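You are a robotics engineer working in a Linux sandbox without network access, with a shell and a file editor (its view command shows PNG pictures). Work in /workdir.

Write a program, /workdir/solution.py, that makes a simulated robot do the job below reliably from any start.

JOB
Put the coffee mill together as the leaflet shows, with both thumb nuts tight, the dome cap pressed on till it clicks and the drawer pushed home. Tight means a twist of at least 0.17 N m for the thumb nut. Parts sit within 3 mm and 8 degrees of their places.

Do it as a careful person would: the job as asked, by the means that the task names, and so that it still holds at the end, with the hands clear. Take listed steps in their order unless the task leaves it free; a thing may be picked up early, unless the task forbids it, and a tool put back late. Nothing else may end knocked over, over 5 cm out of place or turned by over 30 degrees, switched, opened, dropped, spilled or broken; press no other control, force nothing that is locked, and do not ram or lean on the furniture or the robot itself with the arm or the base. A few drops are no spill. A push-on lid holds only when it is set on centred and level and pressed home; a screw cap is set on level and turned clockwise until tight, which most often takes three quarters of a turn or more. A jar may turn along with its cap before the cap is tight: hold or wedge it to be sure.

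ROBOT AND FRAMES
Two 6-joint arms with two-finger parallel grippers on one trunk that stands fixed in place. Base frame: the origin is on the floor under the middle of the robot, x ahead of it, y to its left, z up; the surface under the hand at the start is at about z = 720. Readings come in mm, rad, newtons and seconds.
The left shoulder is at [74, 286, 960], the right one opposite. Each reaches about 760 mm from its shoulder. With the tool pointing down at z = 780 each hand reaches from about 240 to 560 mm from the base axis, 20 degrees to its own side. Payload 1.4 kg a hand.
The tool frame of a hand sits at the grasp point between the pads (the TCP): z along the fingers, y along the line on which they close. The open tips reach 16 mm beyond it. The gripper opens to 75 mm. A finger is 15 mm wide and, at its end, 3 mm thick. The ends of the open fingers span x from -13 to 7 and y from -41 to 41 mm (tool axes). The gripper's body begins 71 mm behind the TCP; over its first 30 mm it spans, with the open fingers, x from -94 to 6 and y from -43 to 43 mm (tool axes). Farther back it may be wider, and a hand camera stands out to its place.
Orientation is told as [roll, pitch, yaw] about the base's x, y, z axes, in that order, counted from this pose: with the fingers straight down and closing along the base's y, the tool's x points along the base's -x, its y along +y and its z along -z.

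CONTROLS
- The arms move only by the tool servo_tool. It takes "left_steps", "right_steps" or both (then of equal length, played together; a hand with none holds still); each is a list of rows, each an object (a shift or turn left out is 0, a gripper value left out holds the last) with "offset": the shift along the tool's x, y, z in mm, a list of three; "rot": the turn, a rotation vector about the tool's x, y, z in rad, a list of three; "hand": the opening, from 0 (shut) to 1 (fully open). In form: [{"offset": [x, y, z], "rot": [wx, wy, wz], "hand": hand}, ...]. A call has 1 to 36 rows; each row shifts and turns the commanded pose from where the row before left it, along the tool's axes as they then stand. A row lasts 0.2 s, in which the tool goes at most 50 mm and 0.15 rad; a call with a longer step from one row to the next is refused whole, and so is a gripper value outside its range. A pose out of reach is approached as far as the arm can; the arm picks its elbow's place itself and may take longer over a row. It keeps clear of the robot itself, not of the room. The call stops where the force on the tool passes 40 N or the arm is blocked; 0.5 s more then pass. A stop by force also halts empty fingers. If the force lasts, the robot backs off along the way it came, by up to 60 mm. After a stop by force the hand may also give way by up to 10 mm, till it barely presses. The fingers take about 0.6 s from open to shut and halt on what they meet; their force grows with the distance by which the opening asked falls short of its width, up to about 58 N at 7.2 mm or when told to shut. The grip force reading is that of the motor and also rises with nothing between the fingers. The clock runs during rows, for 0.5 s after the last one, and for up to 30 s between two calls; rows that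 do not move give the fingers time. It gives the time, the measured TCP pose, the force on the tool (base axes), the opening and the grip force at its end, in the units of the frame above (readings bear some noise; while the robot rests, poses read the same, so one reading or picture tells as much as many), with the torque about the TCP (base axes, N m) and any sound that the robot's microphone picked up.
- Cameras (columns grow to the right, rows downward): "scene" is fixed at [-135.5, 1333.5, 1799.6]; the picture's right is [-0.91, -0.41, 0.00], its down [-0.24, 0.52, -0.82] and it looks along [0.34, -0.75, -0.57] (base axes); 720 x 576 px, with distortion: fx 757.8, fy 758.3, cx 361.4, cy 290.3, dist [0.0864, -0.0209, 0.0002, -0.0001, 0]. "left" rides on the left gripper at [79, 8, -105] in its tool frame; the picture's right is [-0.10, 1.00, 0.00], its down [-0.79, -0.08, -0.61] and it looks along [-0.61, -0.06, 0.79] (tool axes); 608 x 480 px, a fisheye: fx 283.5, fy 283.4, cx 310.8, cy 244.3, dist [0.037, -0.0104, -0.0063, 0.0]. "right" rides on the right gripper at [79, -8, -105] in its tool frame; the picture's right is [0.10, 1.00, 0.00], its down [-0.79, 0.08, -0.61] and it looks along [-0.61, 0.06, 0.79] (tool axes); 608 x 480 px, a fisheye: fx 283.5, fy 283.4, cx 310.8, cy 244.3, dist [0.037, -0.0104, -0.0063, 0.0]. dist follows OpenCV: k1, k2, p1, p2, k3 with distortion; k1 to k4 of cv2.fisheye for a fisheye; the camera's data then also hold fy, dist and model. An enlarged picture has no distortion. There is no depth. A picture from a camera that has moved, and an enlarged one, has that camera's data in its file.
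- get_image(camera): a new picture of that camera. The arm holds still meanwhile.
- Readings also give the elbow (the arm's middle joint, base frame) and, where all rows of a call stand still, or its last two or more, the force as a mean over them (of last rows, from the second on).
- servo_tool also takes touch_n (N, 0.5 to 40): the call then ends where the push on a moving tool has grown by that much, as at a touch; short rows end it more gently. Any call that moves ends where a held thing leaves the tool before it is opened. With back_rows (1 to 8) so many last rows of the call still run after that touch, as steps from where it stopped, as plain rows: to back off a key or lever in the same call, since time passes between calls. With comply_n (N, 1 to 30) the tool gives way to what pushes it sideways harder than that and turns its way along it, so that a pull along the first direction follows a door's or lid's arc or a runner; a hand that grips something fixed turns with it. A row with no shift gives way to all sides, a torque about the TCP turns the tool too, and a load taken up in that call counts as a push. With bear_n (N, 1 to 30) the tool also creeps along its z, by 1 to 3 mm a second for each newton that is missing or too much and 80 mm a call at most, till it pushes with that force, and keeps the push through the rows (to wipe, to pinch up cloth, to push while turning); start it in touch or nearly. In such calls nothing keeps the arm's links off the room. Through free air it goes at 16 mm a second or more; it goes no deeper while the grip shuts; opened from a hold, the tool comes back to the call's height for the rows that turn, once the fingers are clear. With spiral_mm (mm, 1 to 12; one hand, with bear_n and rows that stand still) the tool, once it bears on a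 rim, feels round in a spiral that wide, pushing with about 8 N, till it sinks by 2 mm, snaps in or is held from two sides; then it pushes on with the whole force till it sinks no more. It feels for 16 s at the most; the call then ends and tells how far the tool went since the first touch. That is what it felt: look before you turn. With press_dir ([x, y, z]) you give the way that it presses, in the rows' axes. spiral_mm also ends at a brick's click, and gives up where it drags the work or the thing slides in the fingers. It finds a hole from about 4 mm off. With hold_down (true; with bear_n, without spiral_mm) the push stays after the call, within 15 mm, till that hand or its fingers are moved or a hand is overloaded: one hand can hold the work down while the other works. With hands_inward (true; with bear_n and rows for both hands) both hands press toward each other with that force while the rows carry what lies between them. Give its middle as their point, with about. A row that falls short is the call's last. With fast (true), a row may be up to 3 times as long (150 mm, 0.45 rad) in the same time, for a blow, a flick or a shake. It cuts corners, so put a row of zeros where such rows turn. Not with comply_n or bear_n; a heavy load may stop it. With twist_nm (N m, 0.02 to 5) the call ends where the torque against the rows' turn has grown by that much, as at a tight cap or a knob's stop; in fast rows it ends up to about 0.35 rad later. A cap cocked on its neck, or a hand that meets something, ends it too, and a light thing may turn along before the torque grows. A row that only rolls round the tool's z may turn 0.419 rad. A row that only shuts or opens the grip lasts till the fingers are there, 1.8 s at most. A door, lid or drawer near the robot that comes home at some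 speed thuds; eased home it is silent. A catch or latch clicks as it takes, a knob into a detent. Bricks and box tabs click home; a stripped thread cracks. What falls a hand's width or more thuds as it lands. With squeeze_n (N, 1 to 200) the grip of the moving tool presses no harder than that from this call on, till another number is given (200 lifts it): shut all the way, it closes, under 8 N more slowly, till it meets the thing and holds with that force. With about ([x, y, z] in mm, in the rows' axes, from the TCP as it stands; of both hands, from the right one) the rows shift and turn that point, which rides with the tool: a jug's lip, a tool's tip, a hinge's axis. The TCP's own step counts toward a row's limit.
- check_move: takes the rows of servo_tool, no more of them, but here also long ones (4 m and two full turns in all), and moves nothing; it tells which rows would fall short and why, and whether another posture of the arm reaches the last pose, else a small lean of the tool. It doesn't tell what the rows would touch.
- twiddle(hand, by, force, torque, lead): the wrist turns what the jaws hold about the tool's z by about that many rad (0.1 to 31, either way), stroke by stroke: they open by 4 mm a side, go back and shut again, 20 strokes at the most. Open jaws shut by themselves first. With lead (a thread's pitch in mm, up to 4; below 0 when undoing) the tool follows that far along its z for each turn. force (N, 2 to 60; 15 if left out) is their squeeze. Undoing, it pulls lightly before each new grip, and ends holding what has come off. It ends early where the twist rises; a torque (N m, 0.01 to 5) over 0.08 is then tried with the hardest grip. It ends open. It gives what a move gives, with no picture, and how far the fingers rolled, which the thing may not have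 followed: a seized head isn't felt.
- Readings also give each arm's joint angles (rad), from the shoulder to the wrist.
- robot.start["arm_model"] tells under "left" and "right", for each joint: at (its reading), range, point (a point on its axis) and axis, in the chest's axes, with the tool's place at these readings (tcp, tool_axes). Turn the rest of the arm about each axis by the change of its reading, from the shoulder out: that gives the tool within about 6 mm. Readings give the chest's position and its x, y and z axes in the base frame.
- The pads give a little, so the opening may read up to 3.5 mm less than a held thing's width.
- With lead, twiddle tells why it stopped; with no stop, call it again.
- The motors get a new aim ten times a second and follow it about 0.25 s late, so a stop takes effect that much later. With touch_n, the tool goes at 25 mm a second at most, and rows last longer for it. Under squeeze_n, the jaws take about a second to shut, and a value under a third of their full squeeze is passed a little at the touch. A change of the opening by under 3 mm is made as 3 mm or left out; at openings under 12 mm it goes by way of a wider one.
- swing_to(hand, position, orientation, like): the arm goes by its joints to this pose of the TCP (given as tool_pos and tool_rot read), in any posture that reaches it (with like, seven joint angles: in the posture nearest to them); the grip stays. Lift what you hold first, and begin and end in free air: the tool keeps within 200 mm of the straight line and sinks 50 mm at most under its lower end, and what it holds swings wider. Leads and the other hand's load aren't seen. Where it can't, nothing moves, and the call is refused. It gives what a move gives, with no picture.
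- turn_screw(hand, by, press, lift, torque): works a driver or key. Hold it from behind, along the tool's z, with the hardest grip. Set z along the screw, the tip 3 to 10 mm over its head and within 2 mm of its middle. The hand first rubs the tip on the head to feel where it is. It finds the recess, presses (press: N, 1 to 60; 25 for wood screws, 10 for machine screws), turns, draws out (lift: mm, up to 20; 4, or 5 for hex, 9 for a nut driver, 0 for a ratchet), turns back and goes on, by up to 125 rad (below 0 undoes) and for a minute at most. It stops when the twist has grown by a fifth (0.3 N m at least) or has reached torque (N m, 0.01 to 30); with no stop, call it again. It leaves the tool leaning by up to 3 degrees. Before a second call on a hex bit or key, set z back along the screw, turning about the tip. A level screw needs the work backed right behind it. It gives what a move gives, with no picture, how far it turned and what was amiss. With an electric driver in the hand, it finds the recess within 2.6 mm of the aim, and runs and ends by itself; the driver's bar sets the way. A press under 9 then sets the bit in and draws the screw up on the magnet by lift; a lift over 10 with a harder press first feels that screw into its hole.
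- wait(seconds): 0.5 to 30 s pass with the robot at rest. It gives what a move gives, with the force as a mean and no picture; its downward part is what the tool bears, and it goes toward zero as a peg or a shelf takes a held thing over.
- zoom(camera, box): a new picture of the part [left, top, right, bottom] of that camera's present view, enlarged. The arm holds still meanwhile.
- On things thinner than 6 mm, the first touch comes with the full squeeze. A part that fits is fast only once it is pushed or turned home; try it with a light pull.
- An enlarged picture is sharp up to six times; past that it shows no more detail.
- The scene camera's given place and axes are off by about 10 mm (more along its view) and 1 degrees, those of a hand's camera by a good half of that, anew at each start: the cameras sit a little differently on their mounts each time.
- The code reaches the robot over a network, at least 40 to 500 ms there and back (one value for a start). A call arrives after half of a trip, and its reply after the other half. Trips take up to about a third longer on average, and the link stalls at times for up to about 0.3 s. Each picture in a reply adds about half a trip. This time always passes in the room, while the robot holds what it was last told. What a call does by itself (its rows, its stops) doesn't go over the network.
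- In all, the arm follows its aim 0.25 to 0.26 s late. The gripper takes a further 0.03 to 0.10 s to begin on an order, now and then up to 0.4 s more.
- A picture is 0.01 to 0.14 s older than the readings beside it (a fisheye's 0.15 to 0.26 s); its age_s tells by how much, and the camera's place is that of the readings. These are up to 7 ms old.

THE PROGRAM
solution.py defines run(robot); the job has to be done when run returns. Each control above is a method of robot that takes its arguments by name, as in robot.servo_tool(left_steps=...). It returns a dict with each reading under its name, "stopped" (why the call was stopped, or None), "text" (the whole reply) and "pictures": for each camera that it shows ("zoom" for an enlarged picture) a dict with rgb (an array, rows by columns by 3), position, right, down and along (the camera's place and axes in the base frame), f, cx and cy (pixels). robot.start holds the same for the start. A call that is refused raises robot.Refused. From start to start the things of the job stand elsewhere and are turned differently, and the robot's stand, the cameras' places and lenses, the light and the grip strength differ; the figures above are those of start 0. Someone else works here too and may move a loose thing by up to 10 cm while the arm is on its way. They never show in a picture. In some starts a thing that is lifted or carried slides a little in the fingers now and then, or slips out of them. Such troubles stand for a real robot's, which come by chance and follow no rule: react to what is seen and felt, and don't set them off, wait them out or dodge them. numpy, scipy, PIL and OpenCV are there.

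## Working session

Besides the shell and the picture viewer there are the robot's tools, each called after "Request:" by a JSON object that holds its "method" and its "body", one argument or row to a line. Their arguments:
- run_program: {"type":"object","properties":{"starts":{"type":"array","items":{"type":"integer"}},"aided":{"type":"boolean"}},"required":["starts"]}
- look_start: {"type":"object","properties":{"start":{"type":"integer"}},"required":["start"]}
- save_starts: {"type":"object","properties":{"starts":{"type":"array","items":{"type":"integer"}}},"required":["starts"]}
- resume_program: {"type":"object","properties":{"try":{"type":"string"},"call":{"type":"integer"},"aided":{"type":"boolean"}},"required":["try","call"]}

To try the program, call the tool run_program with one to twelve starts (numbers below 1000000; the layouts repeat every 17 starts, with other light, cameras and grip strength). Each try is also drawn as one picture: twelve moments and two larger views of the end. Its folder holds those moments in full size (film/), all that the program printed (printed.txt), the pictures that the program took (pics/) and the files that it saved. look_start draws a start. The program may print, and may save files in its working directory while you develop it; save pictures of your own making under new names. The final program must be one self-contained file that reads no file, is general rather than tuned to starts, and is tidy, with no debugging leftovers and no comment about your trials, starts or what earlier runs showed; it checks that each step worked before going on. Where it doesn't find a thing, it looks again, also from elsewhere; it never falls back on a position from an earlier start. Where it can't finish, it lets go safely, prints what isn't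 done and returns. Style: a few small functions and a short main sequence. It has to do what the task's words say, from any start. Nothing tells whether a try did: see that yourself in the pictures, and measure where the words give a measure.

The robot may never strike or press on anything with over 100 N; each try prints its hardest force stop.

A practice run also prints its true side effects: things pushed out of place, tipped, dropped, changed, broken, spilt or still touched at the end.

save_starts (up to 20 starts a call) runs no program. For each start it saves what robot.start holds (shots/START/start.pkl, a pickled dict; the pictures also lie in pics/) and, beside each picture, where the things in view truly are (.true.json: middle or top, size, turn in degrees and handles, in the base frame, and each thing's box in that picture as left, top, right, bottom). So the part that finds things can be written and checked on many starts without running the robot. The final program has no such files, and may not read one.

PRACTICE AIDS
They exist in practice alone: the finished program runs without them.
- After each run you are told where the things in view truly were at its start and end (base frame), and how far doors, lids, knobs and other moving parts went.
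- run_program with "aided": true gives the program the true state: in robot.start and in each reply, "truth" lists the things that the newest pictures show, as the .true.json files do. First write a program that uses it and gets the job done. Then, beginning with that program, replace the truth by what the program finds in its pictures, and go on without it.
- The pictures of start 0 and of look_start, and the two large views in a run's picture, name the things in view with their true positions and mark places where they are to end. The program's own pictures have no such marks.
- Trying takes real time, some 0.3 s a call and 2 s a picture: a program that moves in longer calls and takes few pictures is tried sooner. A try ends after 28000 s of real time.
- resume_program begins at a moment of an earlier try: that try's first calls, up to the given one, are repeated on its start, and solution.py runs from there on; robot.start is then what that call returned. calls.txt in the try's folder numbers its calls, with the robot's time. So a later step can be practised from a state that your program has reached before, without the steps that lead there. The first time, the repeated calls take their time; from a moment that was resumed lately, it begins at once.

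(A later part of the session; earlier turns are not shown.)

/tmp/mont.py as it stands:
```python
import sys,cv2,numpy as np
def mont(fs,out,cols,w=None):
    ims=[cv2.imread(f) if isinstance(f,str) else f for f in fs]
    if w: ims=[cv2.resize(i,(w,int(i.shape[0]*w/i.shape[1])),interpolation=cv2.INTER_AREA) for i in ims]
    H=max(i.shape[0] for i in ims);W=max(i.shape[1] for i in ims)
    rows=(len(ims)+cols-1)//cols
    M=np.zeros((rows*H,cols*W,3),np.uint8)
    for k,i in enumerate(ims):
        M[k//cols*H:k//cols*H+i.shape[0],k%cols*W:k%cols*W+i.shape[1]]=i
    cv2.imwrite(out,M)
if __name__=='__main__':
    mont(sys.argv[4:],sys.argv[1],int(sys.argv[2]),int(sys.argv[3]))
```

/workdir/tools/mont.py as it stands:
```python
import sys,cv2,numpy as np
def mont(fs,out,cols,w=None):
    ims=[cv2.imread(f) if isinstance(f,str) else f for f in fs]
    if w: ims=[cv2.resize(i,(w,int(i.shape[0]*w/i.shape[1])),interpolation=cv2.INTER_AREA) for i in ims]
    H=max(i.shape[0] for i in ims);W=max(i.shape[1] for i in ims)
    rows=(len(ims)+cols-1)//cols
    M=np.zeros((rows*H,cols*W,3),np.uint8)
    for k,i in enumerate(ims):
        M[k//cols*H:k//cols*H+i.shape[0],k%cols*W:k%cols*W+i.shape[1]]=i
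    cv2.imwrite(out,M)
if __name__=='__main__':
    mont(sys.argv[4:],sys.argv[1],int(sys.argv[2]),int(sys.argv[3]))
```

View /workdir/v/a.png

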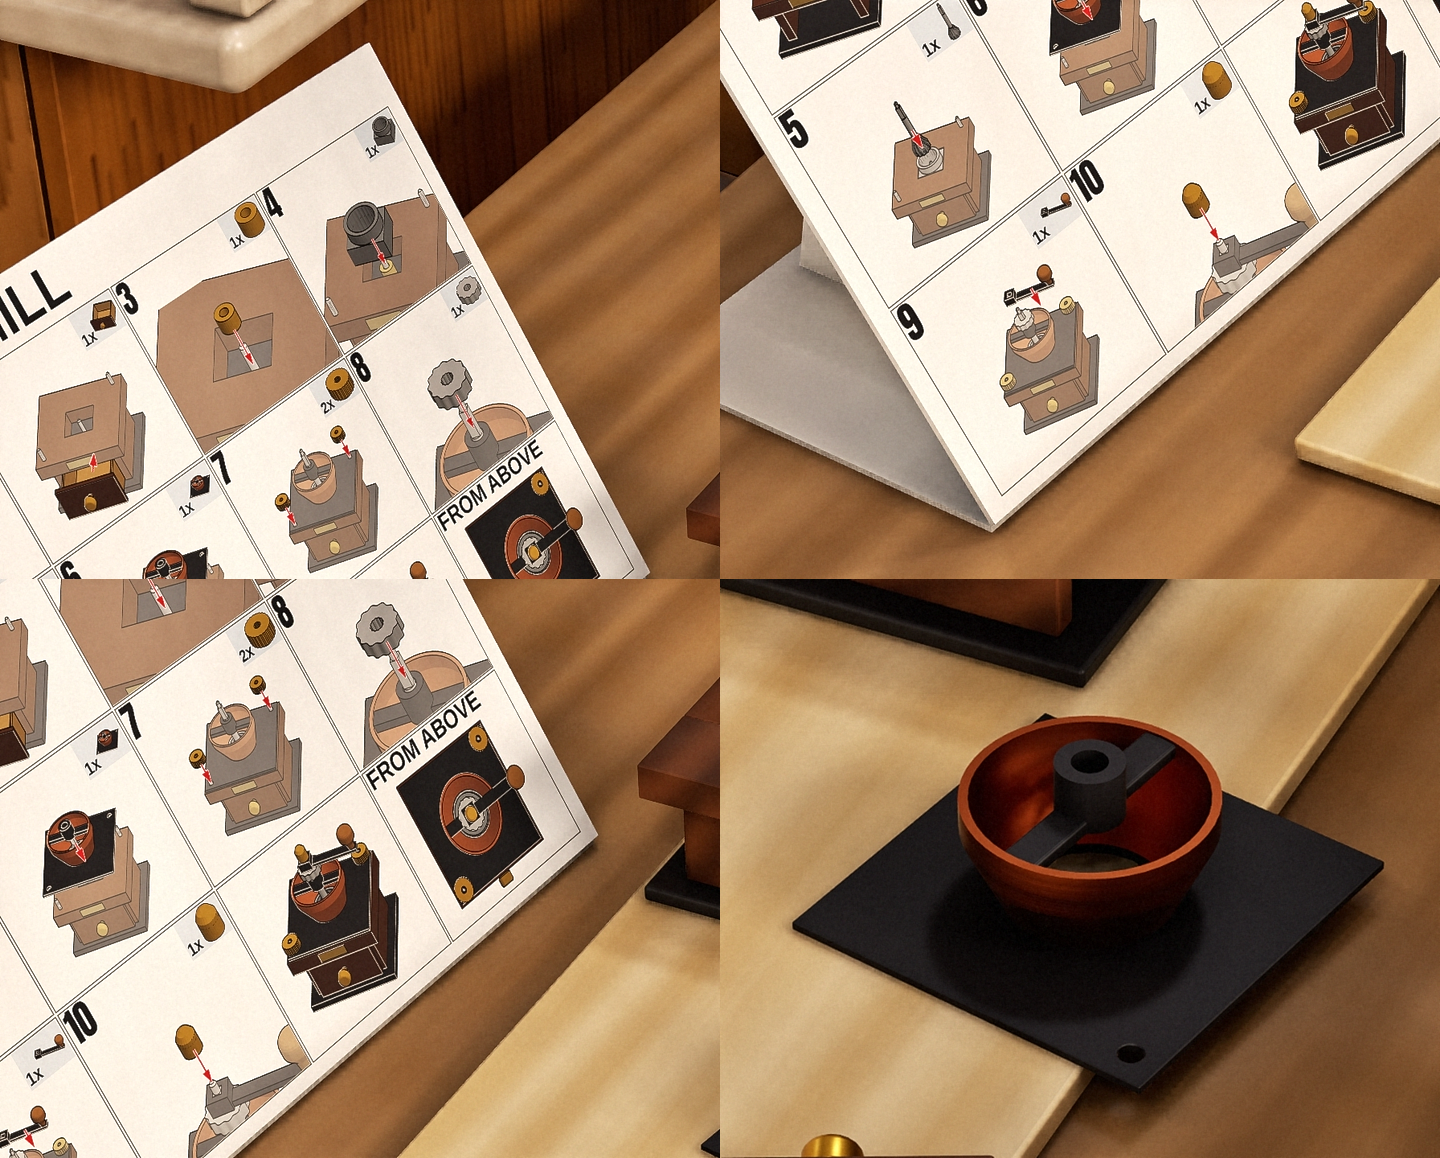

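View /workdir/v/b.png

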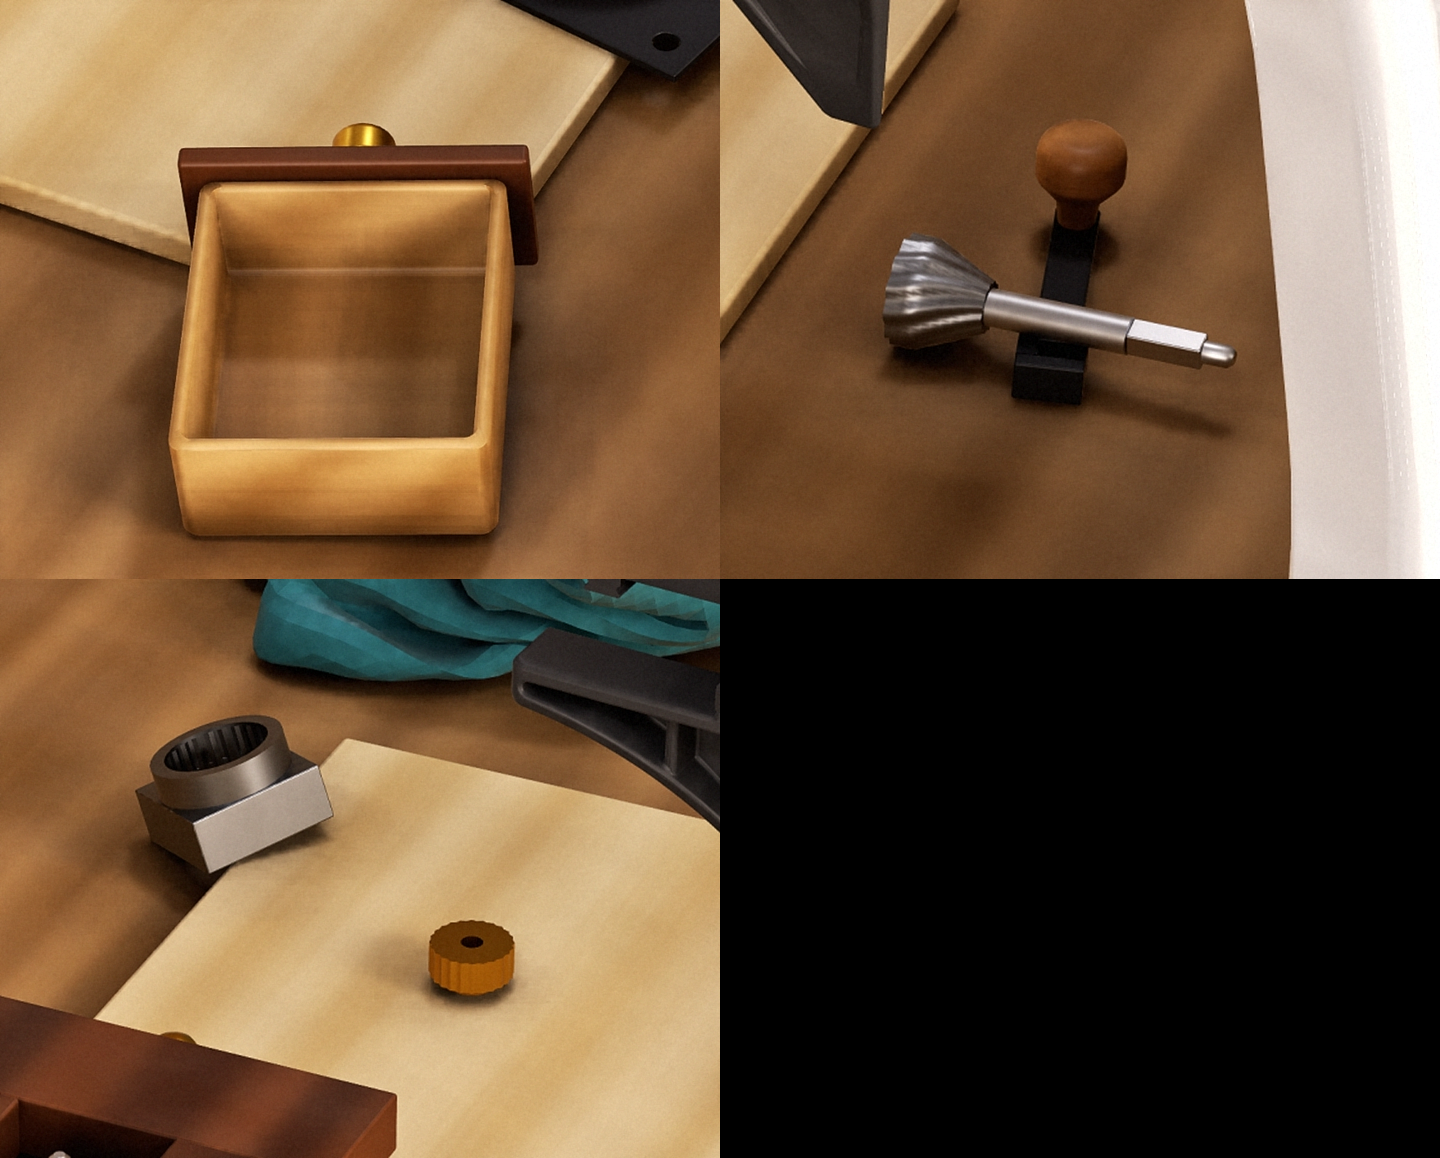

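View /workdir/v/c.png

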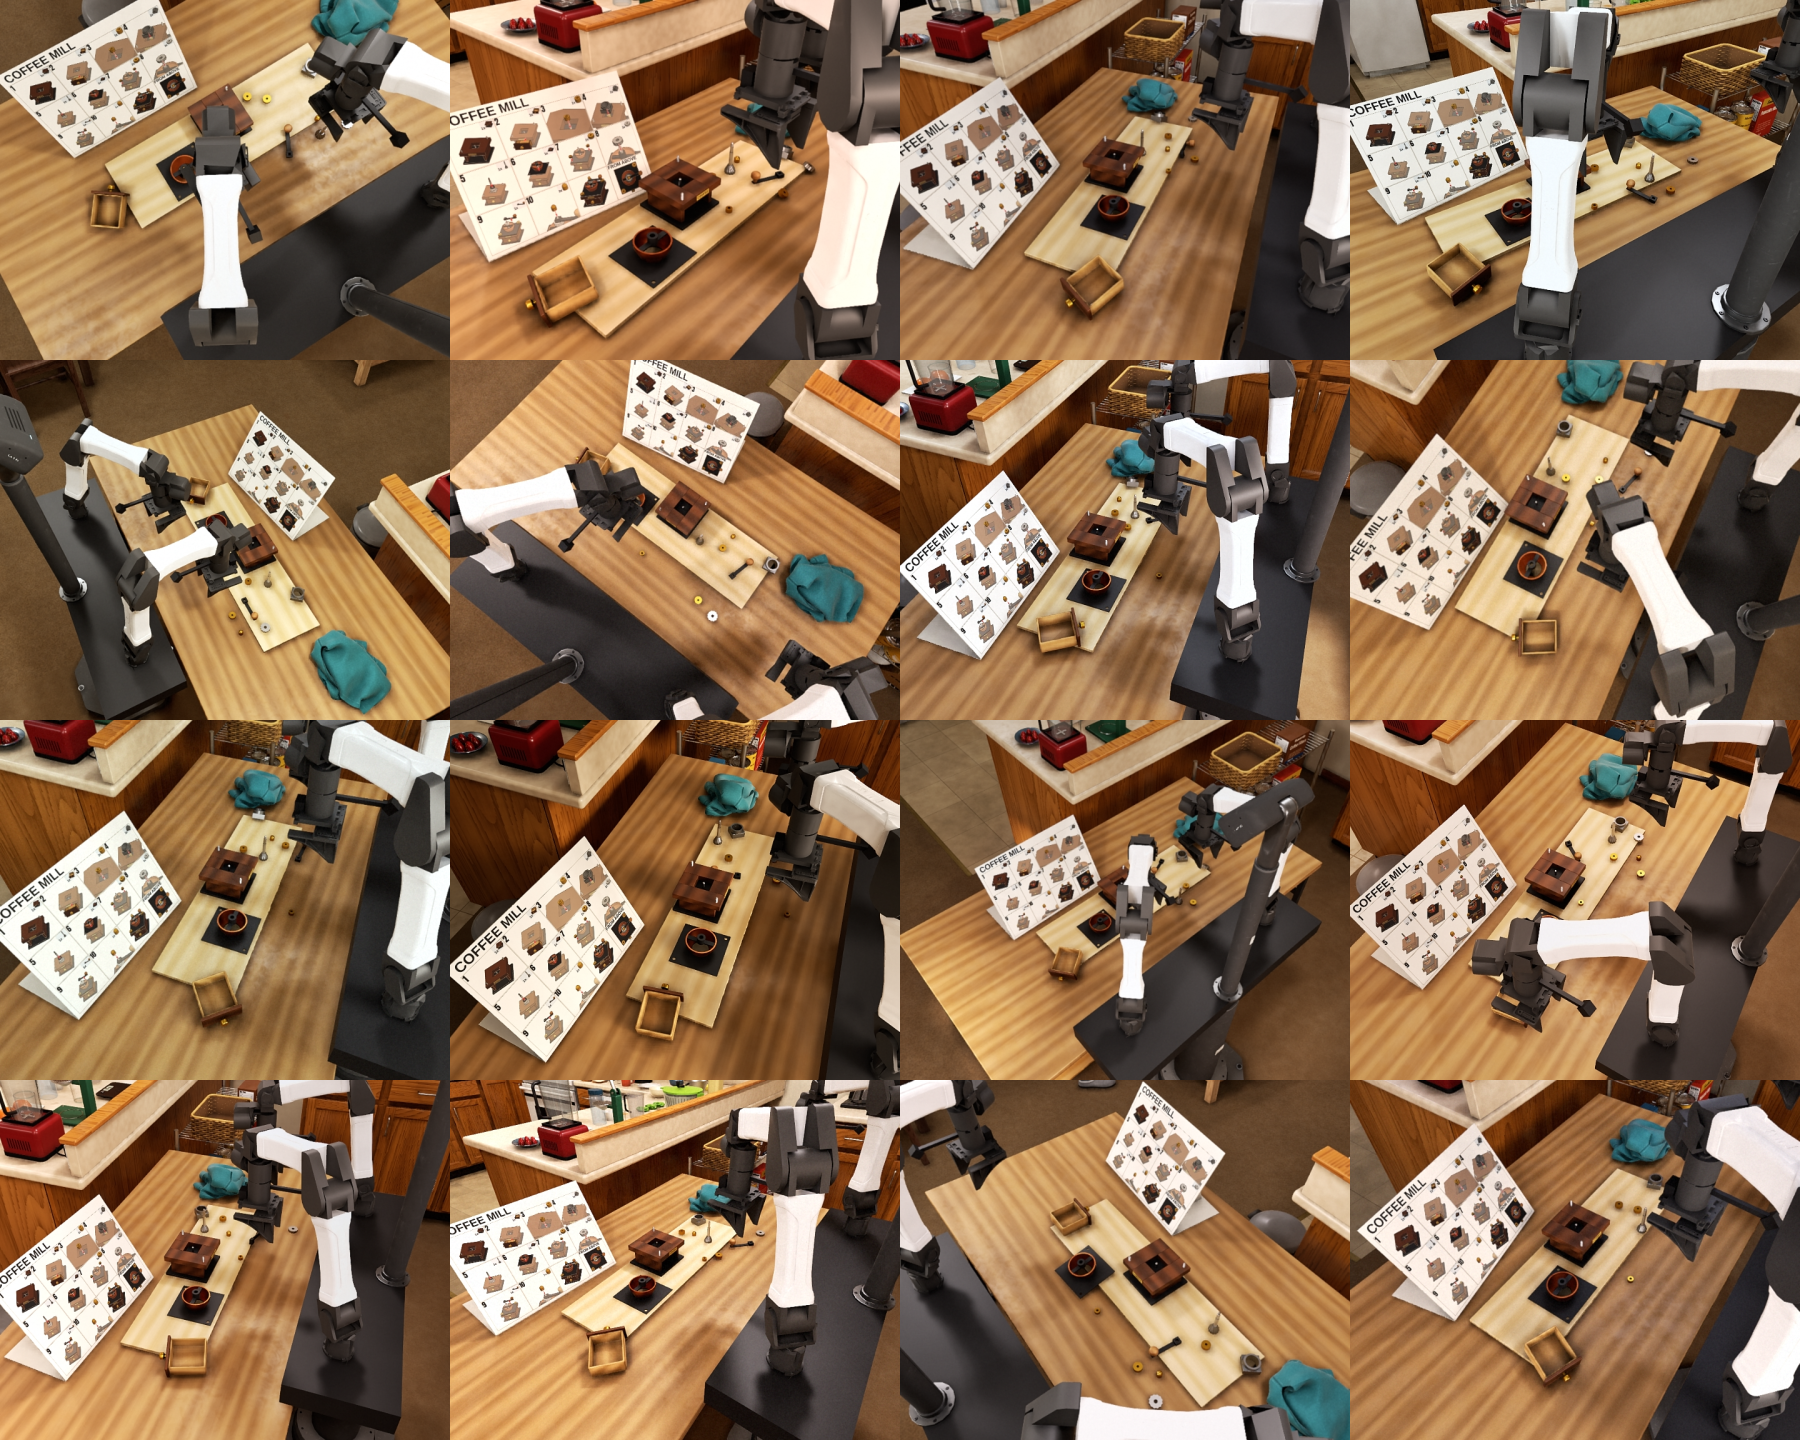

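```bash
cd /workdir; cat > tools/lay.py <<'E'
import json,pickle,sys,os
for s in sys.argv[1:]:
    d={}
    for c in ('scene','left','right'):
        for t in json.load(open(f'/workdir/shots/{s}/pics/000_{c}.true.json'))['things']:
            d[(t['name'],tuple(t.get('centre',t.get('top',()))))]=t
    st=pickle.load(open(f'/workdir/shots/{s}/start.pkl','rb'))
    print('==',s,st['left_tool_pos'],st['left_tool_rot'],st['right_tool_pos'],st['right_tool_rot'],st['pictures']['scene']['position'],st['pictures']['scene']['f'])
    print('; '.join(f"{k[0].split()[-1]} {[int(v) for v in k[1]]} y{t.get('yaw')} t{t.get('tilt')}" for k,t in d.items()))
E
python3 tools/lay.py $(seq 0 16); cat shots/2/pics/000_scene.true.json | tail -c 600
```

```text
== 0 [272.8, 32.8, 985.5] [0.0, -0.009, 0.0] [328.0, -221.9, 985.2] [-0.003, -0.003, 0.0] [-135.5 1333.5 1799.6] 757.8
bush [350, -19, 725] y41.0 t0; burr [621, -308, 743] y-40.0 t18; spindle [305, -208, 737] y-100.0 t88; hopper [421, 147, 758] y-101.0 t0; collar [422, -378, 732] y-152.0 t30; crank [316, -240, 735] y-77.0 t0; drawer [402, 364, 751] y22.0 t8; nut [543, -114, 739] y-180.0 t0; nut [517, -252, 739] y61.0 t0; cap [572, -164, 740] y-60.0 t0; case [535, -15, 777] y-90.0 t0; board [500, -15, 726] y-90.0 t0
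== 1 [301.1, 143.0, 1028.4] [-0.01, -0.005, -0.002] [293.5, -161.1, 985.4] [0.014, -0.009, -0.002] [ 219.2  185.3 1821. ] 610.0
bush [407, 49, 737] y86.0 t0; burr [533, -280, 746] y29.0 t0; spindle [352, -196, 765] y103.0 t0; hopper [465, 198, 758] y-90.0 t0; collar [338, -281, 724] y56.0 t0; crank [381, -101, 747] y-29.0 t0; drawer [490, 433, 749] y53.0 t6; nut [560, -72, 739] y101.0 t0; nut [523, -117, 739] y30.0 t0; cap [395, -211, 740] y-56.0 t0; case [535, 35, 777] y-90.0 t0; board [500, 35, 726] y-90.0 t0
== 2 [249.4, 109.6, 1032.7] [-0.009, -0.002, -0.002] [339.3, -202.8, 985.2] [0.007, -0.002, -0.002] [  -6.1  683.3 1390.6] 718.1
bush [434, -24, 737] y-85.0 t0; burr [475, -334, 742] y-175.0 t21; spindle [531, -160, 777] y-127.0 t0; hopper [465, 198, 758] y-90.0 t0; collar [388, -323, 733] y50.0 t34; crank [439, -195, 747] y64.0 t0; drawer [513, 393, 754] y160.0 t13; nut [379, -173, 729] y170.0 t33; nut [545, -99, 739] y42.0 t0; cap [547, -214, 740] y-117.0 t0; case [535, 35, 777] y-90.0 t0; board [500, 35, 726] y-90.0 t0; shorts [609, -474, 754] yNone tNone
== 3 [267.2, 53.1, 985.1] [0.016, 0.003, -0.004] [308.5, -246.8, 1015.5] [0.003, -0.002, -0.002] [ 211.7  781.8 1412.2] 597.2
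bush [441, -89, 737] y-54.0 t0; burr [570, -383, 742] y-18.0 t19; spindle [550, -149, 777] y-99.0 t0; hopper [515, 148, 758] y-90.0 t0; collar [460, -446, 724] y-7.0 t0; crank [422, -237, 732] y-87.0 t76; drawer [467, 376, 749] y155.0 t8; nut [500, -271, 739] y4.0 t0; nut [386, -191, 727] y-59.0 t0; cap [479, -198, 740] y102.0 t0; board [550, -15, 726] y-90.0 t0; case [585, -15, 777] y-90.0 t0
== 4 [269.4, 51.0, 985.8] [0.0, -0.009, -0.003] [222.7, -502.5, 983.7] [-0.025, 0.005, -0.003] [-218.3  442.2 1402.4] 604.9
bush [396, -42, 737] y-170.0 t0; burr [598, -329, 746] y125.0 t0; spindle [407, -252, 777] y-62.0 t0; hopper [465, 148, 758] y-90.0 t0; collar [414, -446, 724] y-27.0 t0; crank [371, -186, 744] y26.0 t11; drawer [367, 333, 750] y-75.0 t10; nut [340, -271, 727] y33.0 t0; nut [536, -147, 739] y-152.0 t0; cap [472, -267, 740] y-90.0 t0; case [535, -15, 777] y-90.0 t0; board [500, -15, 726] y-90.0 t0
== 5 [268.8, 55.1, 985.6] [0.0, -0.011, -0.004] [319.8, -232.1, 985.4] [0.005, -0.003, 0.0] [  57.1 -866.2 2243.6] 757.8
bush [389, -94, 725] y-6.0 t0; burr [646, -291, 746] y-40.0 t0; spindle [575, -205, 777] y-174.0 t0; hopper [515, 98, 758] y-90.0 t0; collar [484, -349, 736] y-157.0 t0; crank [468, -266, 747] y-90.0 t0; drawer [513, 284, 754] y-42.0 t0; nut [514, -168, 739] y-40.0 t0; nut [405, -257, 727] y-135.0 t0; cap [404, -325, 728] y-156.0 t0; case [585, -65, 777] y-90.0 t0; board [550, -65, 726] y-90.0 t0
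== 6 [304.5, 130.9, 985.8] [0.0, 0.012, -0.004] [262.6, -462.4, 984.3] [-0.012, 0.005, 0.0] [ 235.  -149.6 1819.3] 513.1
bush [337, 61, 725] y132.0 t0; burr [569, -314, 746] y98.0 t0; spindle [491, -73, 777] y116.0 t0; hopper [465, 198, 758] y-90.0 t0; collar [314, -256, 724] y124.0 t0; crank [498, -242, 747] y-15.0 t0; drawer [476, 403, 752] y-170.0 t12; nut [326, -188, 727] y-69.0 t0; nut [518, -150, 739] y-16.0 t0; cap [574, -155, 740] y-107.0 t0; case [535, 35, 777] y-90.0 t0; board [500, 35, 726] y-90.0 t0; shorts [609, -474, 754] yNone tNone
== 7 [263.9, 69.9, 985.7] [-0.012, -0.002, -0.003] [318.5, -234.4, 985.5] [0.007, -0.005, -0.002] [  43.6  975.2 1722. ] 757.8
bush [320, 27, 725] y24.0 t0; burr [563, -377, 744] y-57.0 t22; spindle [484, -203, 777] y127.0 t0; hopper [465, 148, 758] y-90.0 t0; collar [427, -428, 724] y172.0 t0; crank [402, -218, 747] y-141.0 t0; drawer [483, 325, 754] y-54.0 t0; nut [483, -131, 739] y-105.0 t0; nut [550, -186, 739] y99.0 t0; cap [567, -265, 740] y-122.0 t0; case [535, -15, 777] y-90.0 t0; board [500, -15, 726] y-90.0 t0
== 8 [268.8, 54.7, 985.5] [-0.002, -0.009, -0.002] [293.9, -263.3, 985.2] [0.007, -0.003, -0.002] [ 264.8  291.4 1769.3] 593.2
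bush [424, -104, 728] y86.0 t90; burr [643, -355, 746] y12.0 t0; spindle [615, -203, 777] y-79.0 t0; hopper [515, 98, 758] y-90.0 t0; collar [366, -411, 724] y-132.0 t0; crank [378, -285, 735] y-105.0 t0; drawer [421, 264, 752] y118.0 t8; nut [465, -239, 739] y-17.0 t0; nut [560, -200, 739] y-135.0 t0; cap [477, -312, 740] y-82.0 t0; case [585, -65, 777] y-90.0 t0; board [550, -65, 726] y-90.0 t0
== 9 [263.7, 68.1, 1025.8] [-0.014, -0.002, -0.004] [332.2, -214.0, 985.2] [0.007, -0.003, -0.002] [ 258.8  766.9 1557.3] 625.3
bush [329, 23, 725] y71.0 t0; burr [555, -381, 743] y12.0 t22; spindle [472, -166, 777] y-127.0 t0; hopper [465, 148, 758] y-90.0 t0; collar [322, -435, 724] y46.0 t0; crank [364, -248, 735] y-93.0 t0; drawer [421, 371, 750] y-140.0 t8; nut [419, -243, 739] y159.0 t0; nut [544, -176, 739] y89.0 t0; cap [472, -267, 740] y-90.0 t0; case [535, -15, 777] y-90.0 t0; board [500, -15, 726] y-90.0 t0
== 10 [273.9, 8.2, 986.0] [-0.005, -0.009, -0.005] [318.2, -234.5, 985.5] [0.01, -0.007, -0.002] [ 324.6  701.7 1630.7] 656.7
bush [296, -109, 725] y-68.0 t0; burr [527, -392, 746] y36.0 t0; spindle [572, -328, 777] y71.0 t0; hopper [485, 98, 758] y1.0 t0; collar [306, -344, 724] y-100.0 t0; crank [503, -187, 747] y13.0 t0; drawer [514, 303, 752] y8.0 t9; nut [352, -228, 727] y65.0 t0; nut [514, -258, 739] y-114.0 t0; cap [378, -318, 728] y-68.0 t0; case [535, -65, 777] y-90.0 t0; board [500, -65, 726] y-90.0 t0
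== 11 [271.3, 36.8, 985.8] [0.0, -0.007, -0.003] [298.4, -258.0, 985.2] [0.007, -0.002, 0.0] [-410.2  698.4 2163.6] 757.8
bush [440, -83, 737] y-167.0 t0; burr [528, -386, 746] y-124.0 t0; spindle [371, -218, 765] y-175.0 t0; hopper [465, 98, 758] y-90.0 t0; collar [430, -428, 732] y-105.0 t31; crank [553, -273, 747] y112.0 t0; drawer [408, 296, 753] y-146.0 t11; nut [401, -285, 739] y-133.0 t0; nut [328, -252, 727] y-174.0 t0; cap [501, -159, 740] y-88.0 t0; case [535, -65, 777] y-90.0 t0; board [500, -65, 726] y-90.0 t0
== 12 [283.6, 428.6, 982.2] [0.018, 0.005, 0.003] [282.7, -177.0, 1030.9] [0.009, -0.002, 0.0] [  56.1  722.2 1922. ] 757.8
bush [434, 7, 737] y138.0 t0; burr [474, -340, 746] y-94.0 t0; spindle [468, -271, 777] y-10.0 t0; hopper [465, 148, 758] y-90.0 t0; collar [395, -323, 736] y-176.0 t0; crank [554, -159, 747] y144.0 t0; drawer [417, 373, 749] y-83.0 t9; nut [325, -191, 727] y23.0 t0; nut [428, -202, 739] y120.0 t0; cap [359, -251, 728] y-24.0 t0; case [535, -15, 777] y-90.0 t0; board [500, -15, 726] y-90.0 t0
== 13 [269.7, 50.5, 985.7] [-0.003, -0.009, -0.003] [327.3, -221.2, 985.5] [0.011, -0.005, 0.0] [  94.6 1062.3 1706.2] 757.8
bush [403, -95, 737] y25.0 t0; burr [609, -296, 746] y-146.0 t0; spindle [566, -206, 777] y-173.0 t0; hopper [465, 148, 758] y-90.0 t0; collar [275, -319, 724] y130.0 t0; crank [372, -219, 737] y-102.0 t85; drawer [427, 347, 753] y107.0 t11; nut [524, -139, 739] y87.0 t0; nut [524, -285, 739] y172.0 t0; cap [478, -207, 740] y97.0 t0; case [535, -15, 777] y-90.0 t0; board [500, -15, 726] y-90.0 t0
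== 14 [266.6, 56.8, 985.7] [-0.007, 0.0, -0.003] [245.6, -480.7, 984.4] [-0.009, -0.002, -0.002] [ -10.   787.4 1413.8] 536.2
bush [451, -59, 737] y77.0 t0; burr [608, -274, 746] y164.0 t0; spindle [502, -172, 777] y20.0 t0; hopper [515, 198, 758] y-90.0 t0; collar [368, -348, 724] y-55.0 t0; crank [395, -232, 735] y45.0 t0; drawer [446, 419, 751] y44.0 t7; nut [425, -115, 727] y-80.0 t0; nut [614, -160, 739] y-123.0 t0; cap [569, -179, 740] y-41.0 t0; board [550, 35, 726] y-90.0 t0; case [585, 35, 777] y-90.0 t0
== 15 [270.1, 451.2, 984.1] [0.005, -0.011, 0.0] [254.1, -474.5, 1008.1] [-0.025, 0.005, -0.003] [  80.4 -487.9 1767.1] 684.6
bush [389, 48, 725] y-119.0 t0; burr [609, -315, 746] y50.0 t0; spindle [607, -187, 777] y-123.0 t0; hopper [430, 180, 757] y3.0 t9; collar [361, -244, 724] y172.0 t0; crank [465, -153, 747] y173.0 t0; drawer [515, 369, 754] y88.0 t0; nut [555, -211, 739] y-67.0 t0; nut [379, -150, 727] y-147.0 t0; cap [412, -196, 728] y-54.0 t0
== 16 [253.6, 100.2, 1008.2] [-0.009, 0.0, -0.003] [254.1, -471.2, 1026.4] [-0.026, 0.0, -0.005] [ 177.8  608.7 1556.7] 606.6
bush [394, 57, 725] y53.0 t0; burr [516, -314, 746] y-73.0 t0; spindle [454, -114, 777] y81.0 t0; hopper [515, 198, 758] y-90.0 t0; collar [370, -293, 724] y116.0 t0; crank [386, -190, 735] y36.0 t0; drawer [423, 359, 751] y-110.0 t10; nut [501, -173, 739] y18.0 t0; nut [559, -159, 739] y-164.0 t0; cap [607, -57, 740] y64.0 t0; case [585, 35, 777] y-90.0 t0; board [550, 35, 726] y-90.0 t0
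": [732.0, 823.0], "box": [302, 248, 434, 369]}, {"name": "mill board", "centre": [500.0, 35.0, 726.0], "size": [710.0, 220.0, 12.0], "yaw": -90.0, "tilt": 0, "foot_top_z": [720.0, 732.0], "box": [130, 224, 574, 543]}, {"name": "teal gym shorts", "centre": [609.0, -474.0, 754.0], "corners": [[690.0, -598.0, 723.0], [664.0, -369.0, 721.0], [516.0, -400.0, 754.0], [571.0, -623.0, 722.0]], "top_z": 835.0, "own_corners": [[563.0, -464.0, 721.0], [572.0, -593.0, 721.0], [676.0, -593.0, 725.0], [702.0, -444.0, 722.0]], "lies_open": 0.18, "neck": [629.0, -550.0, 721.0], "box": [456, 164, 544, 219]}]}
```

```bash
cd /workdir; which gcc g++ cc clang; python3 -c "
import numpy,scipy,cv2,PIL;print(numpy.__version__,scipy.__version__,cv2.__version__,PIL.__version__)
import pkgutil;print([m.name for m in pkgutil.iter_modules() if 'site-packages' in str(getattr(m.module_finder,'path',''))])"; lscpu | egrep 'Model name|Flags' | cut -c1-900; df -h . | tail -1
```

```text
2.3.5 1.16.1 4.12.0 12.3.0
['OpenGL', 'PIL', 'absl', 'etils', 'fsspec', 'glfw', 'importlib_resources', 'mujoco', 'numpy', 'scipy', 'typing_extensions', 'zipp']
/dev/vda        252G  1.5G   80G   2% /which: no gcc in (/usr/local/sbin:/usr/local/bin:/usr/sbin:/usr/bin:/sbin:/bin)
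which: no g++ in (/usr/local/sbin:/usr/local/bin:/usr/sbin:/usr/bin:/sbin:/bin)
which: no cc in (/usr/local/sbin:/usr/local/bin:/usr/sbin:/usr/bin:/sbin:/bin)
which: no clang in (/usr/local/sbin:/usr/local/bin:/usr/sbin:/usr/bin:/sbin:/bin)
bash: lscpu: command not found
```

```bash
cd /workdir; cat > solution.py <<'E'
import numpy as np, pickle, time, os
from scipy.spatial.transform import Rotation as Rot
R0=np.diag([-1.,1,-1])
def rot(r): return Rot.from_euler('xyz',r).as_matrix()@R0
def run(robot):
    print(os.cpu_count())
    t=time.time(); a=np.random.rand(1500,1500); a@a; print('cpu',time.time()-t)
    def show(tag,r,h='right'):
        print(tag,r['t'],r[h+'_tool_pos'],r[h+'_tool_rot'],r[h+'_wrist_force'],r['stopped'],list(r.get('pictures',{})),round(time.time()-t,1))
    r=robot.servo_tool(right_steps=[{'offset':[0,0,0]}]); print(r['text']); print(r.keys()); show('zero',r)
    for k in range(3): show('zero',robot.servo_tool(right_steps=[{'offset':[0,0,0]}]))
    show('x+100',robot.servo_tool(right_steps=[{'offset':[-25,0,0]}]*4))
    show('wait',robot.wait(seconds=1))
    show('z-100',robot.servo_tool(right_steps=[{'offset':[0,0,25]}]*4))
    show('wait',robot.wait(seconds=1))
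    for ax in range(3):
        for sgn in (1,-1):
            for k in range(6):
                o=[0,0,0];o[ax]=sgn*1.0
                show(str(o),robot.servo_tool(right_steps=[{'offset':o}]))
    r=robot.check_move(right_steps=[{'offset':[-400,0,0]}]);print(r)
    r=robot.get_image(camera='right');print(r['text']);print(r.keys())
    r=robot.zoom(camera='right',box=[210,150,410,340]);print(r['text'],{k:v if k!='rgb' else v.shape for k,v in r['pictures']['zoom'].items()})
    r=robot.zoom(camera='right',box=[0,150,200,340]);print(r['text'],{k:v if k!='rgb' else v.shape for k,v in r['pictures']['zoom'].items()})
    r=robot.zoom(camera='right',box=[100,50,500,440]);print(r['text'],{k:v if k!='rgb' else v.shape for k,v in r['pictures']['zoom'].items()})
    print(time.time()-t)
E
```

```text
(no output)
```

Request:
{"method": "run_program", "body": {
  "starts": [1]
}}

```text
start 1: the program ran to its end; ended at 50 s after 49 calls; force stops 0; side effects: none; picture: runs/003_start1/film.png
truly, at the start (base frame, mm): brass bush middle [407.0, 49.0, 737.0], turned 86.0 degrees; ring burr middle [533.0, -280.0, 746.0], turned 29.0 degrees; burr spindle middle [352.0, -196.0, 765.0], turned 103.0 degrees; bean hopper middle [465.0, 198.0, 758.0], turned -90.0 degrees; notched collar middle [338.0, -281.0, 724.0], turned 56.0 degrees; mill crank middle [381.0, -101.0, 747.0], turned -29.0 degrees; grounds drawer middle [490.0, 433.0, 749.0], turned 53.0 degrees; thumb nut middle [560.0, -72.0, 739.0], turned 101.0 degrees; thumb nut middle [523.0, -117.0, 739.0], turned 30.0 degrees; dome cap middle [395.0, -211.0, 740.0], turned -56.0 degrees; coffee mill case middle [535.0, 35.0, 777.0], turned -90.0 degrees; mill board middle [500.0, 35.0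, 726.0], turned -90.0 degrees
truly, at the end (base frame, mm): brass bush middle [407.0, 49.0, 737.0], turned 86.0 degrees; ring burr middle [533.0, -280.0, 746.0], turned 29.0 degrees; burr spindle middle [352.0, -196.0, 765.0], turned 103.0 degrees; bean hopper middle [465.0, 198.0, 758.0], turned -90.0 degrees; notched collar middle [338.0, -281.0, 724.0], turned 56.0 degrees; mill crank middle [381.0, -101.0, 747.0], turned -29.0 degrees; grounds drawer middle [490.0, 433.0, 749.0], turned 53.0 degrees; thumb nut middle [560.0, -72.0, 739.0], turned 101.0 degrees; thumb nut middle [523.0, -117.0, 739.0], turned 30.0 degrees; dome cap middle [395.0, -211.0, 740.0], turned -56.0 degrees; coffee mill case middle [535.0, 35.0, 777.0], turned -90.0 degrees; mill board middle [500.0, 35.0, 726.0], turned -90.0 degrees; teal gym shorts middle [609.0, -474.0, 754.0], its own corners (two of the hem, then the upper outer ends) [[563.0, -464.0, 721.0], [572.0, -593.0, 721.0], [676.0, -593.0, 725.0], [702.0, -444.0, 722.0]], the middle of its top edge [629.0, -550.0, 721.0], 18% lying open
 23.2
[0, 0, 1.0] 36.3 [394.7, -157.6, 886.4] [0.012, -0.01, -0.003] [1.3, 0.4, -0.2] None [] 23.7
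[0, 0, 1.0] 37.3 [394.8, -158.6, 886.3] [0.012, -0.012, -0.003] [-0.5, -0.1, 0.2] None [] 24.5
[0, 0, 1.0] 38.3 [394.1, -159.1, 885.0] [0.012, -0.009, -0.005] [-1.5, -0.7, 1.1] None [] 25.1
[0, 0, 1.0] 39.3 [394.2, -160.1, 883.6] [0.012, -0.009, -0.005] [0.3, 0.2, 0.1] None [] 25.7
[0, 0, 1.0] 40.3 [394.2, -160.0, 883.1] [0.012, -0.009, -0.003] [-0.4, 0.0, 0.2] None [] 26.3
[0, 0, 1.0] 41.4 [394.4, -160.0, 881.6] [0.012, -0.012, -0.005] [3.5, 2.7, 0.7] None [] 26.9
[0, 0, -1.0] 42.4 [393.5, -160.7, 881.8] [0.011, -0.009, -0.003] [1.2, -0.1, -0.2] None [] 27.7
[0, 0, -1.0] 43.4 [393.4, -160.8, 881.9] [0.011, -0.007, -0.004] [0.0, 0.2, -0.3] None [] 28.3
[0, 0, -1.0] 44.4 [392.9, -160.0, 882.1] [0.011, -0.007, -0.002] [0.1, 0.8, -0.6] None [] 28.9
[0, 0, -1.0] 45.4 [393.1, -160.4, 882.1] [0.011, -0.007, -0.004] [0.3, 0.2, -0.7] None [] 29.4
[0, 0, -1.0] 46.4 [393.0, -161.1, 882.9] [0.011, -0.005, -0.003] [-3.4, -2.1, -0.9] None [] 30.0
[0, 0, -1.0] 47.4 [393.5, -160.4, 883.6] [0.01, -0.007, -0.003] [-0.8, -0.3, -1.0] None [] 30.7
{'stopped': None, 'text': 'right hand would fall short: row 1 (row 1: joint 4 at its end (1 is at the shoulder); short by 290.0 mm and 0.0 rad; no clear posture reaches the last pose from here)', 'right hand would fall short': 'row 1 (row 1: joint 4 at its end (1 is at the shoulder); short by 290.0 mm and 0.0 rad; no clear posture reaches the last pose from here)', 'pictures': {}}
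taken
dict_keys(['stopped', 'text', 'taken', 'pictures'])
2.82 times; it has an f, cx and cy of its own {'position': array([ 313.3, -170.3,  987.7]), 'right': array([-0.0955,  0.9953,  0.0094]), 'down': array([0.7829, 0.0692, 0.6183]), 'along': array([ 0.6148,  0.0664, -0.7859]), 'f': 799.5, 'cx': 306.3, 'cy': 301.6, 'age_s': 0.194, 'rgb': (608, 608, 3)}
0.50 times; it has an f, cx and cy of its own {'position': array([ 313.3, -170.3,  987.7]), 'right': array([-0.0955,  0.9953,  0.0094]), 'down': array([0.7828, 0.0692, 0.6183]), 'along': array([ 0.6148,  0.0664, -0.7858]), 'f': 141.8, 'cx': 303.8, 'cy': 303.8, 'age_s': 0.187, 'rgb': (608, 608, 3)}
1.03 times; it has an f, cx and cy of its own {'position': array([ 313.3, -170.3,  987.8]), 'right': array([-0.0955,  0.9953,  0.0094]), 'down': array([0.7828, 0.0692, 0.6184]), 'along': array([ 0.6149,  0.0664, -0.7858]), 'f': 291.9, 'cx': 329.1, 'cy': 302.1, 'age_s': 0.179, 'rgb': (608, 608, 3)}
34.43501663208008
```

View /workdir/v/a.png

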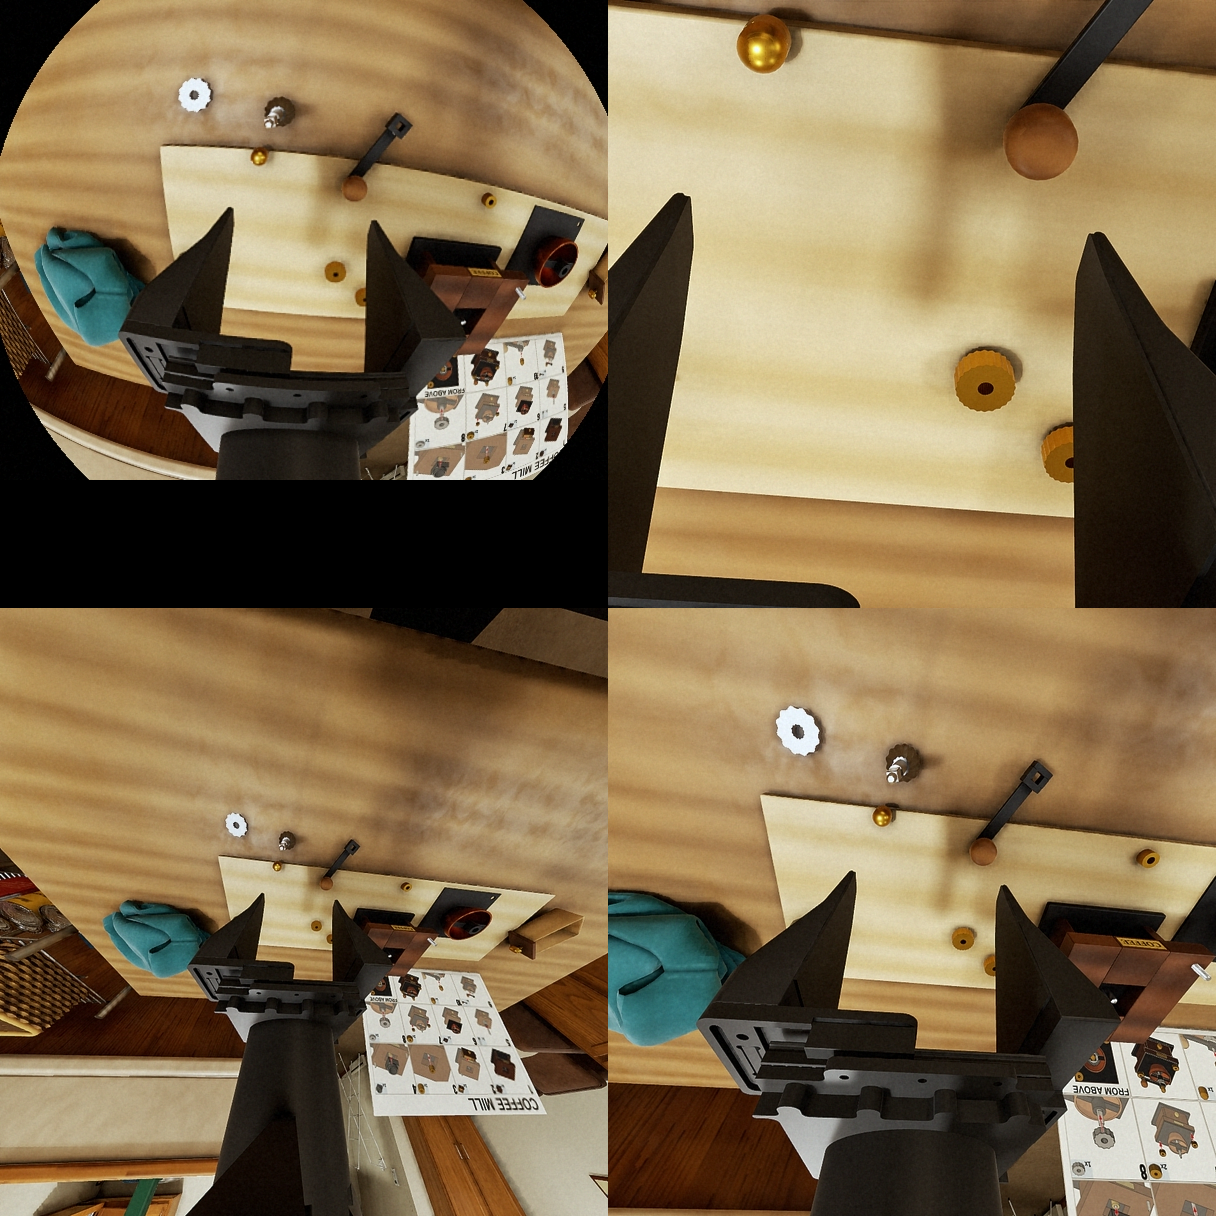

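```bash
cd /workdir; mkdir -p src; cat > src/base.py <<'E'
import numpy as np, cv2, pickle
from scipy.spatial.transform import Rotation as Rot
DOWN=np.diag([-1.,1,-1])
def pose(p=(0,0,0),R=None):
    T=np.eye(4);T[:3,3]=p
    if R is not None:T[:3,:3]=R
    return T
def rv(v): return Rot.from_rotvec(v).as_matrix()
def tool(p,yaw=0,tilt=0):
    return pose(p,rv([0,0,yaw])@rv([0,-tilt,0])@DOWN)
inv=np.linalg.inv
LIM=np.array([[-2.583,3.019],[-1.536,2.059],[0.035,3.054],[-1.536,1.536],[0.035,3.107],[-2.059,2.059]])
def ik(hand,T):
    s=1 if hand=='right' else -1
    R=T[:3,:3];W=T[:3,3]-166.6*R[:,2]-43.5*R[:,0]-[60,-300*s,960]
    az=np.arctan2(W[1],W[0]);M=rv([0,0,-az])@R@DOWN
    a,b,c=Rot.from_matrix(M).as_euler('YXZ')
    r=np.hypot(W[0],W[1])-20+74*np.sin(a);z=W[2]+74*np.cos(a)
    d=np.hypot(r,z)
    e=np.arccos(np.clip((d*d-264**2-252.3**2)/(2*264*252.3),-1,1))
    q1=np.arctan2(r,z)-np.arctan2(252.3*np.sin(e),264+252.3*np.cos(e))
    q3=e+0.240
    return np.array([s*az,q1,q3,np.pi+a-q1-q3,np.pi/2-s*b,-s*c]),d
class Bot:
    def __init__(s,robot):
        s.robot=robot;s.r=dict(robot.start);s.log=[]
    def call(s,name,**k):
        r=getattr(s.robot,name)(**k);s.r.update(r);return r
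    def T(s,h): return pose(s.r[h+'_tool_pos'],Rot.from_euler('xyz',s.r[h+'_tool_rot']).as_matrix()@DOWN)
    def rows(s,A,B,step=30,ang=0.12):
        w=Rot.from_matrix(A[:3,:3].T@B[:3,:3]).as_rotvec();d=B[:3,3]-A[:3,3]
        n=int(max(1,np.ceil(np.linalg.norm(d)/step),np.ceil(np.linalg.norm(w)/ang)))
        return [{'offset':((A[:3,:3]@rv(w*k/n)).T@d/n).tolist(),'rot':(w/n).tolist()} for k in range(n)]
    def move(s,h,T,step=30,ang=.12,hand=None,**k):
        rows=s.rows(s.T(h),T,step,ang)
        if hand is not None: rows[0]['hand']=hand
        for i in range(0,len(rows),36):
            r=s.call('servo_tool',**{h+'_steps':rows[i:i+36]},**k)
            if r['stopped']: print('STOP',r['stopped']);break
        return r
    def grip(s,h,v,**k): return s.call('servo_tool',**{h+'_steps':[{'hand':v}]},**k)
    def snap(s,cam,box=None,tag=''):
        r=s.call('get_image',camera=cam) if box is None else s.call('zoom',camera=cam,box=[int(v) for v in box])
        p=dict(list(r['pictures'].values())[0]);p.update(cam=cam,tag=tag,read={k:v for k,v in s.r.items() if k not in('pictures','text','arm_model')})
        s.log.append(p);return p
    def save(s): pickle.dump(s.log,open('log.pkl','wb'))
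def project(p,X):
    c=(np.atleast_2d(X)-p['position'])@np.array([p['right'],p['down'],p['along']]).T
    x=c[:,:2]/c[:,2:]
    if p.get('model')=='fisheye':
        r=np.linalg.norm(c[:,:2],axis=1,keepdims=True)+1e-9;t=np.arctan2(r,c[:,2:]);k=p['dist']
        x=c[:,:2]/r*t*(1+k[0]*t**2+k[1]*t**4+k[2]*t**6)
    elif 'dist' in p:
        r2=(x**2).sum(1,keepdims=True);x=x*(1+p['dist'][0]*r2+p['dist'][1]*r2**2)
    return x*p['f']+[p['cx'],p['cy']]
E
cat > tools/mk.sh <<'E'
#!/bin/bash
cd /workdir; cat "$@" > solution.py
E
chmod +x tools/mk.sh
cat > /tmp/t.py <<'E'
exec(open('/workdir/src/base.py').read())
st=pickle.load(open('/workdir/shots/0/start.pkl','rb'))
class R: start=st
b=Bot(R)
for h in('left','right'): print(ik(h,b.T(h)),st[h+'_joint angles'])
for name,off,z in (('bush',(0,0),815),('cap',(0,0),905),('far stud',(53,-53),835),('near stud',(-53,53),835),('hopper',(0,0),900)):
  for h in ('right','left'):
    out=[]
    for c in ((535,35),(535,-15),(535,-65),(585,35),(585,-15),(585,-65)):
        p=np.array([c[0]+off[0],c[1]+off[1],z]);y=np.arctan2(p[1]+(300 if h=='right' else -300),p[0]-60)
        out.append(next((t for t in range(0,80) if ik(h,tool(p,y,np.radians(t)))[1]<505),None))
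    print(name,h,out)
E
python3 /tmp/t.py
cat > src/x1.py <<'E'
def run(robot):
    b=Bot(robot);sc=robot.start['pictures']['scene']
    b.move('left',tool([300,430,1000],0.3,0.2))
    for yaw,tilt,g in ((0,0,1),(0.6,0,1),(-1.0,0,1),(-1.0,0,0),(0.6,0.6,0.3),(1.4,0,0.3),(-0.5,0.6,0)):
        b.move('right',tool([400,-80,900],yaw,tilt),hand=g);b.call('wait',seconds=1)
        print(b.r['right_joint angles'],ik('right',b.T('right')))
        for X,w in (([0,0,-25],60),([0,0,-90],130)):
            u=project(sc,(b.T('right')@[*X,1])[:3])[0]
            b.snap('scene',[u[0]-w,u[1]-w*.8,u[0]+w,u[1]+w*.8])
        b.snap('right',[220,150,400,330])
    b.save()
E
tools/mk.sh src/base.py src/x1.py
```

```text
(array([0.80915072, 0.37760608, 1.34953289, 1.40824257, 1.5773096 ,
       0.8091305 ]), np.float64(438.9103966631487)) [0.808, 0.379, 0.0, 1.349, 1.407, 1.578, 0.806]
(array([0.24754874, 0.1843726 , 1.60104154, 1.35400505, 1.57443996,
       0.24754928]), np.float64(401.3591926740538)) [0.248, 0.185, 0.0, 1.6, 1.353, 1.576, 0.248]
bush right [26, 20, 14, 36, 30, 25]
bush left [17, 23, 30, 28, 33, 40]
cap right [32, 26, 20, 41, 35, 30]
cap left [23, 29, 36, 33, 38, 45]
far stud right [31, 26, 22, 42, 37, 33]
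far stud left [35, 42, 49, 46, 53, 61]
near stud right [25, 18, 11, 34, 27, 21]
near stud left [2, 7, 14, 12, 18, 23]
hopper right [31, 25, 20, 40, 35, 30]
hopper left [23, 29, 35, 33, 38, 44]
```

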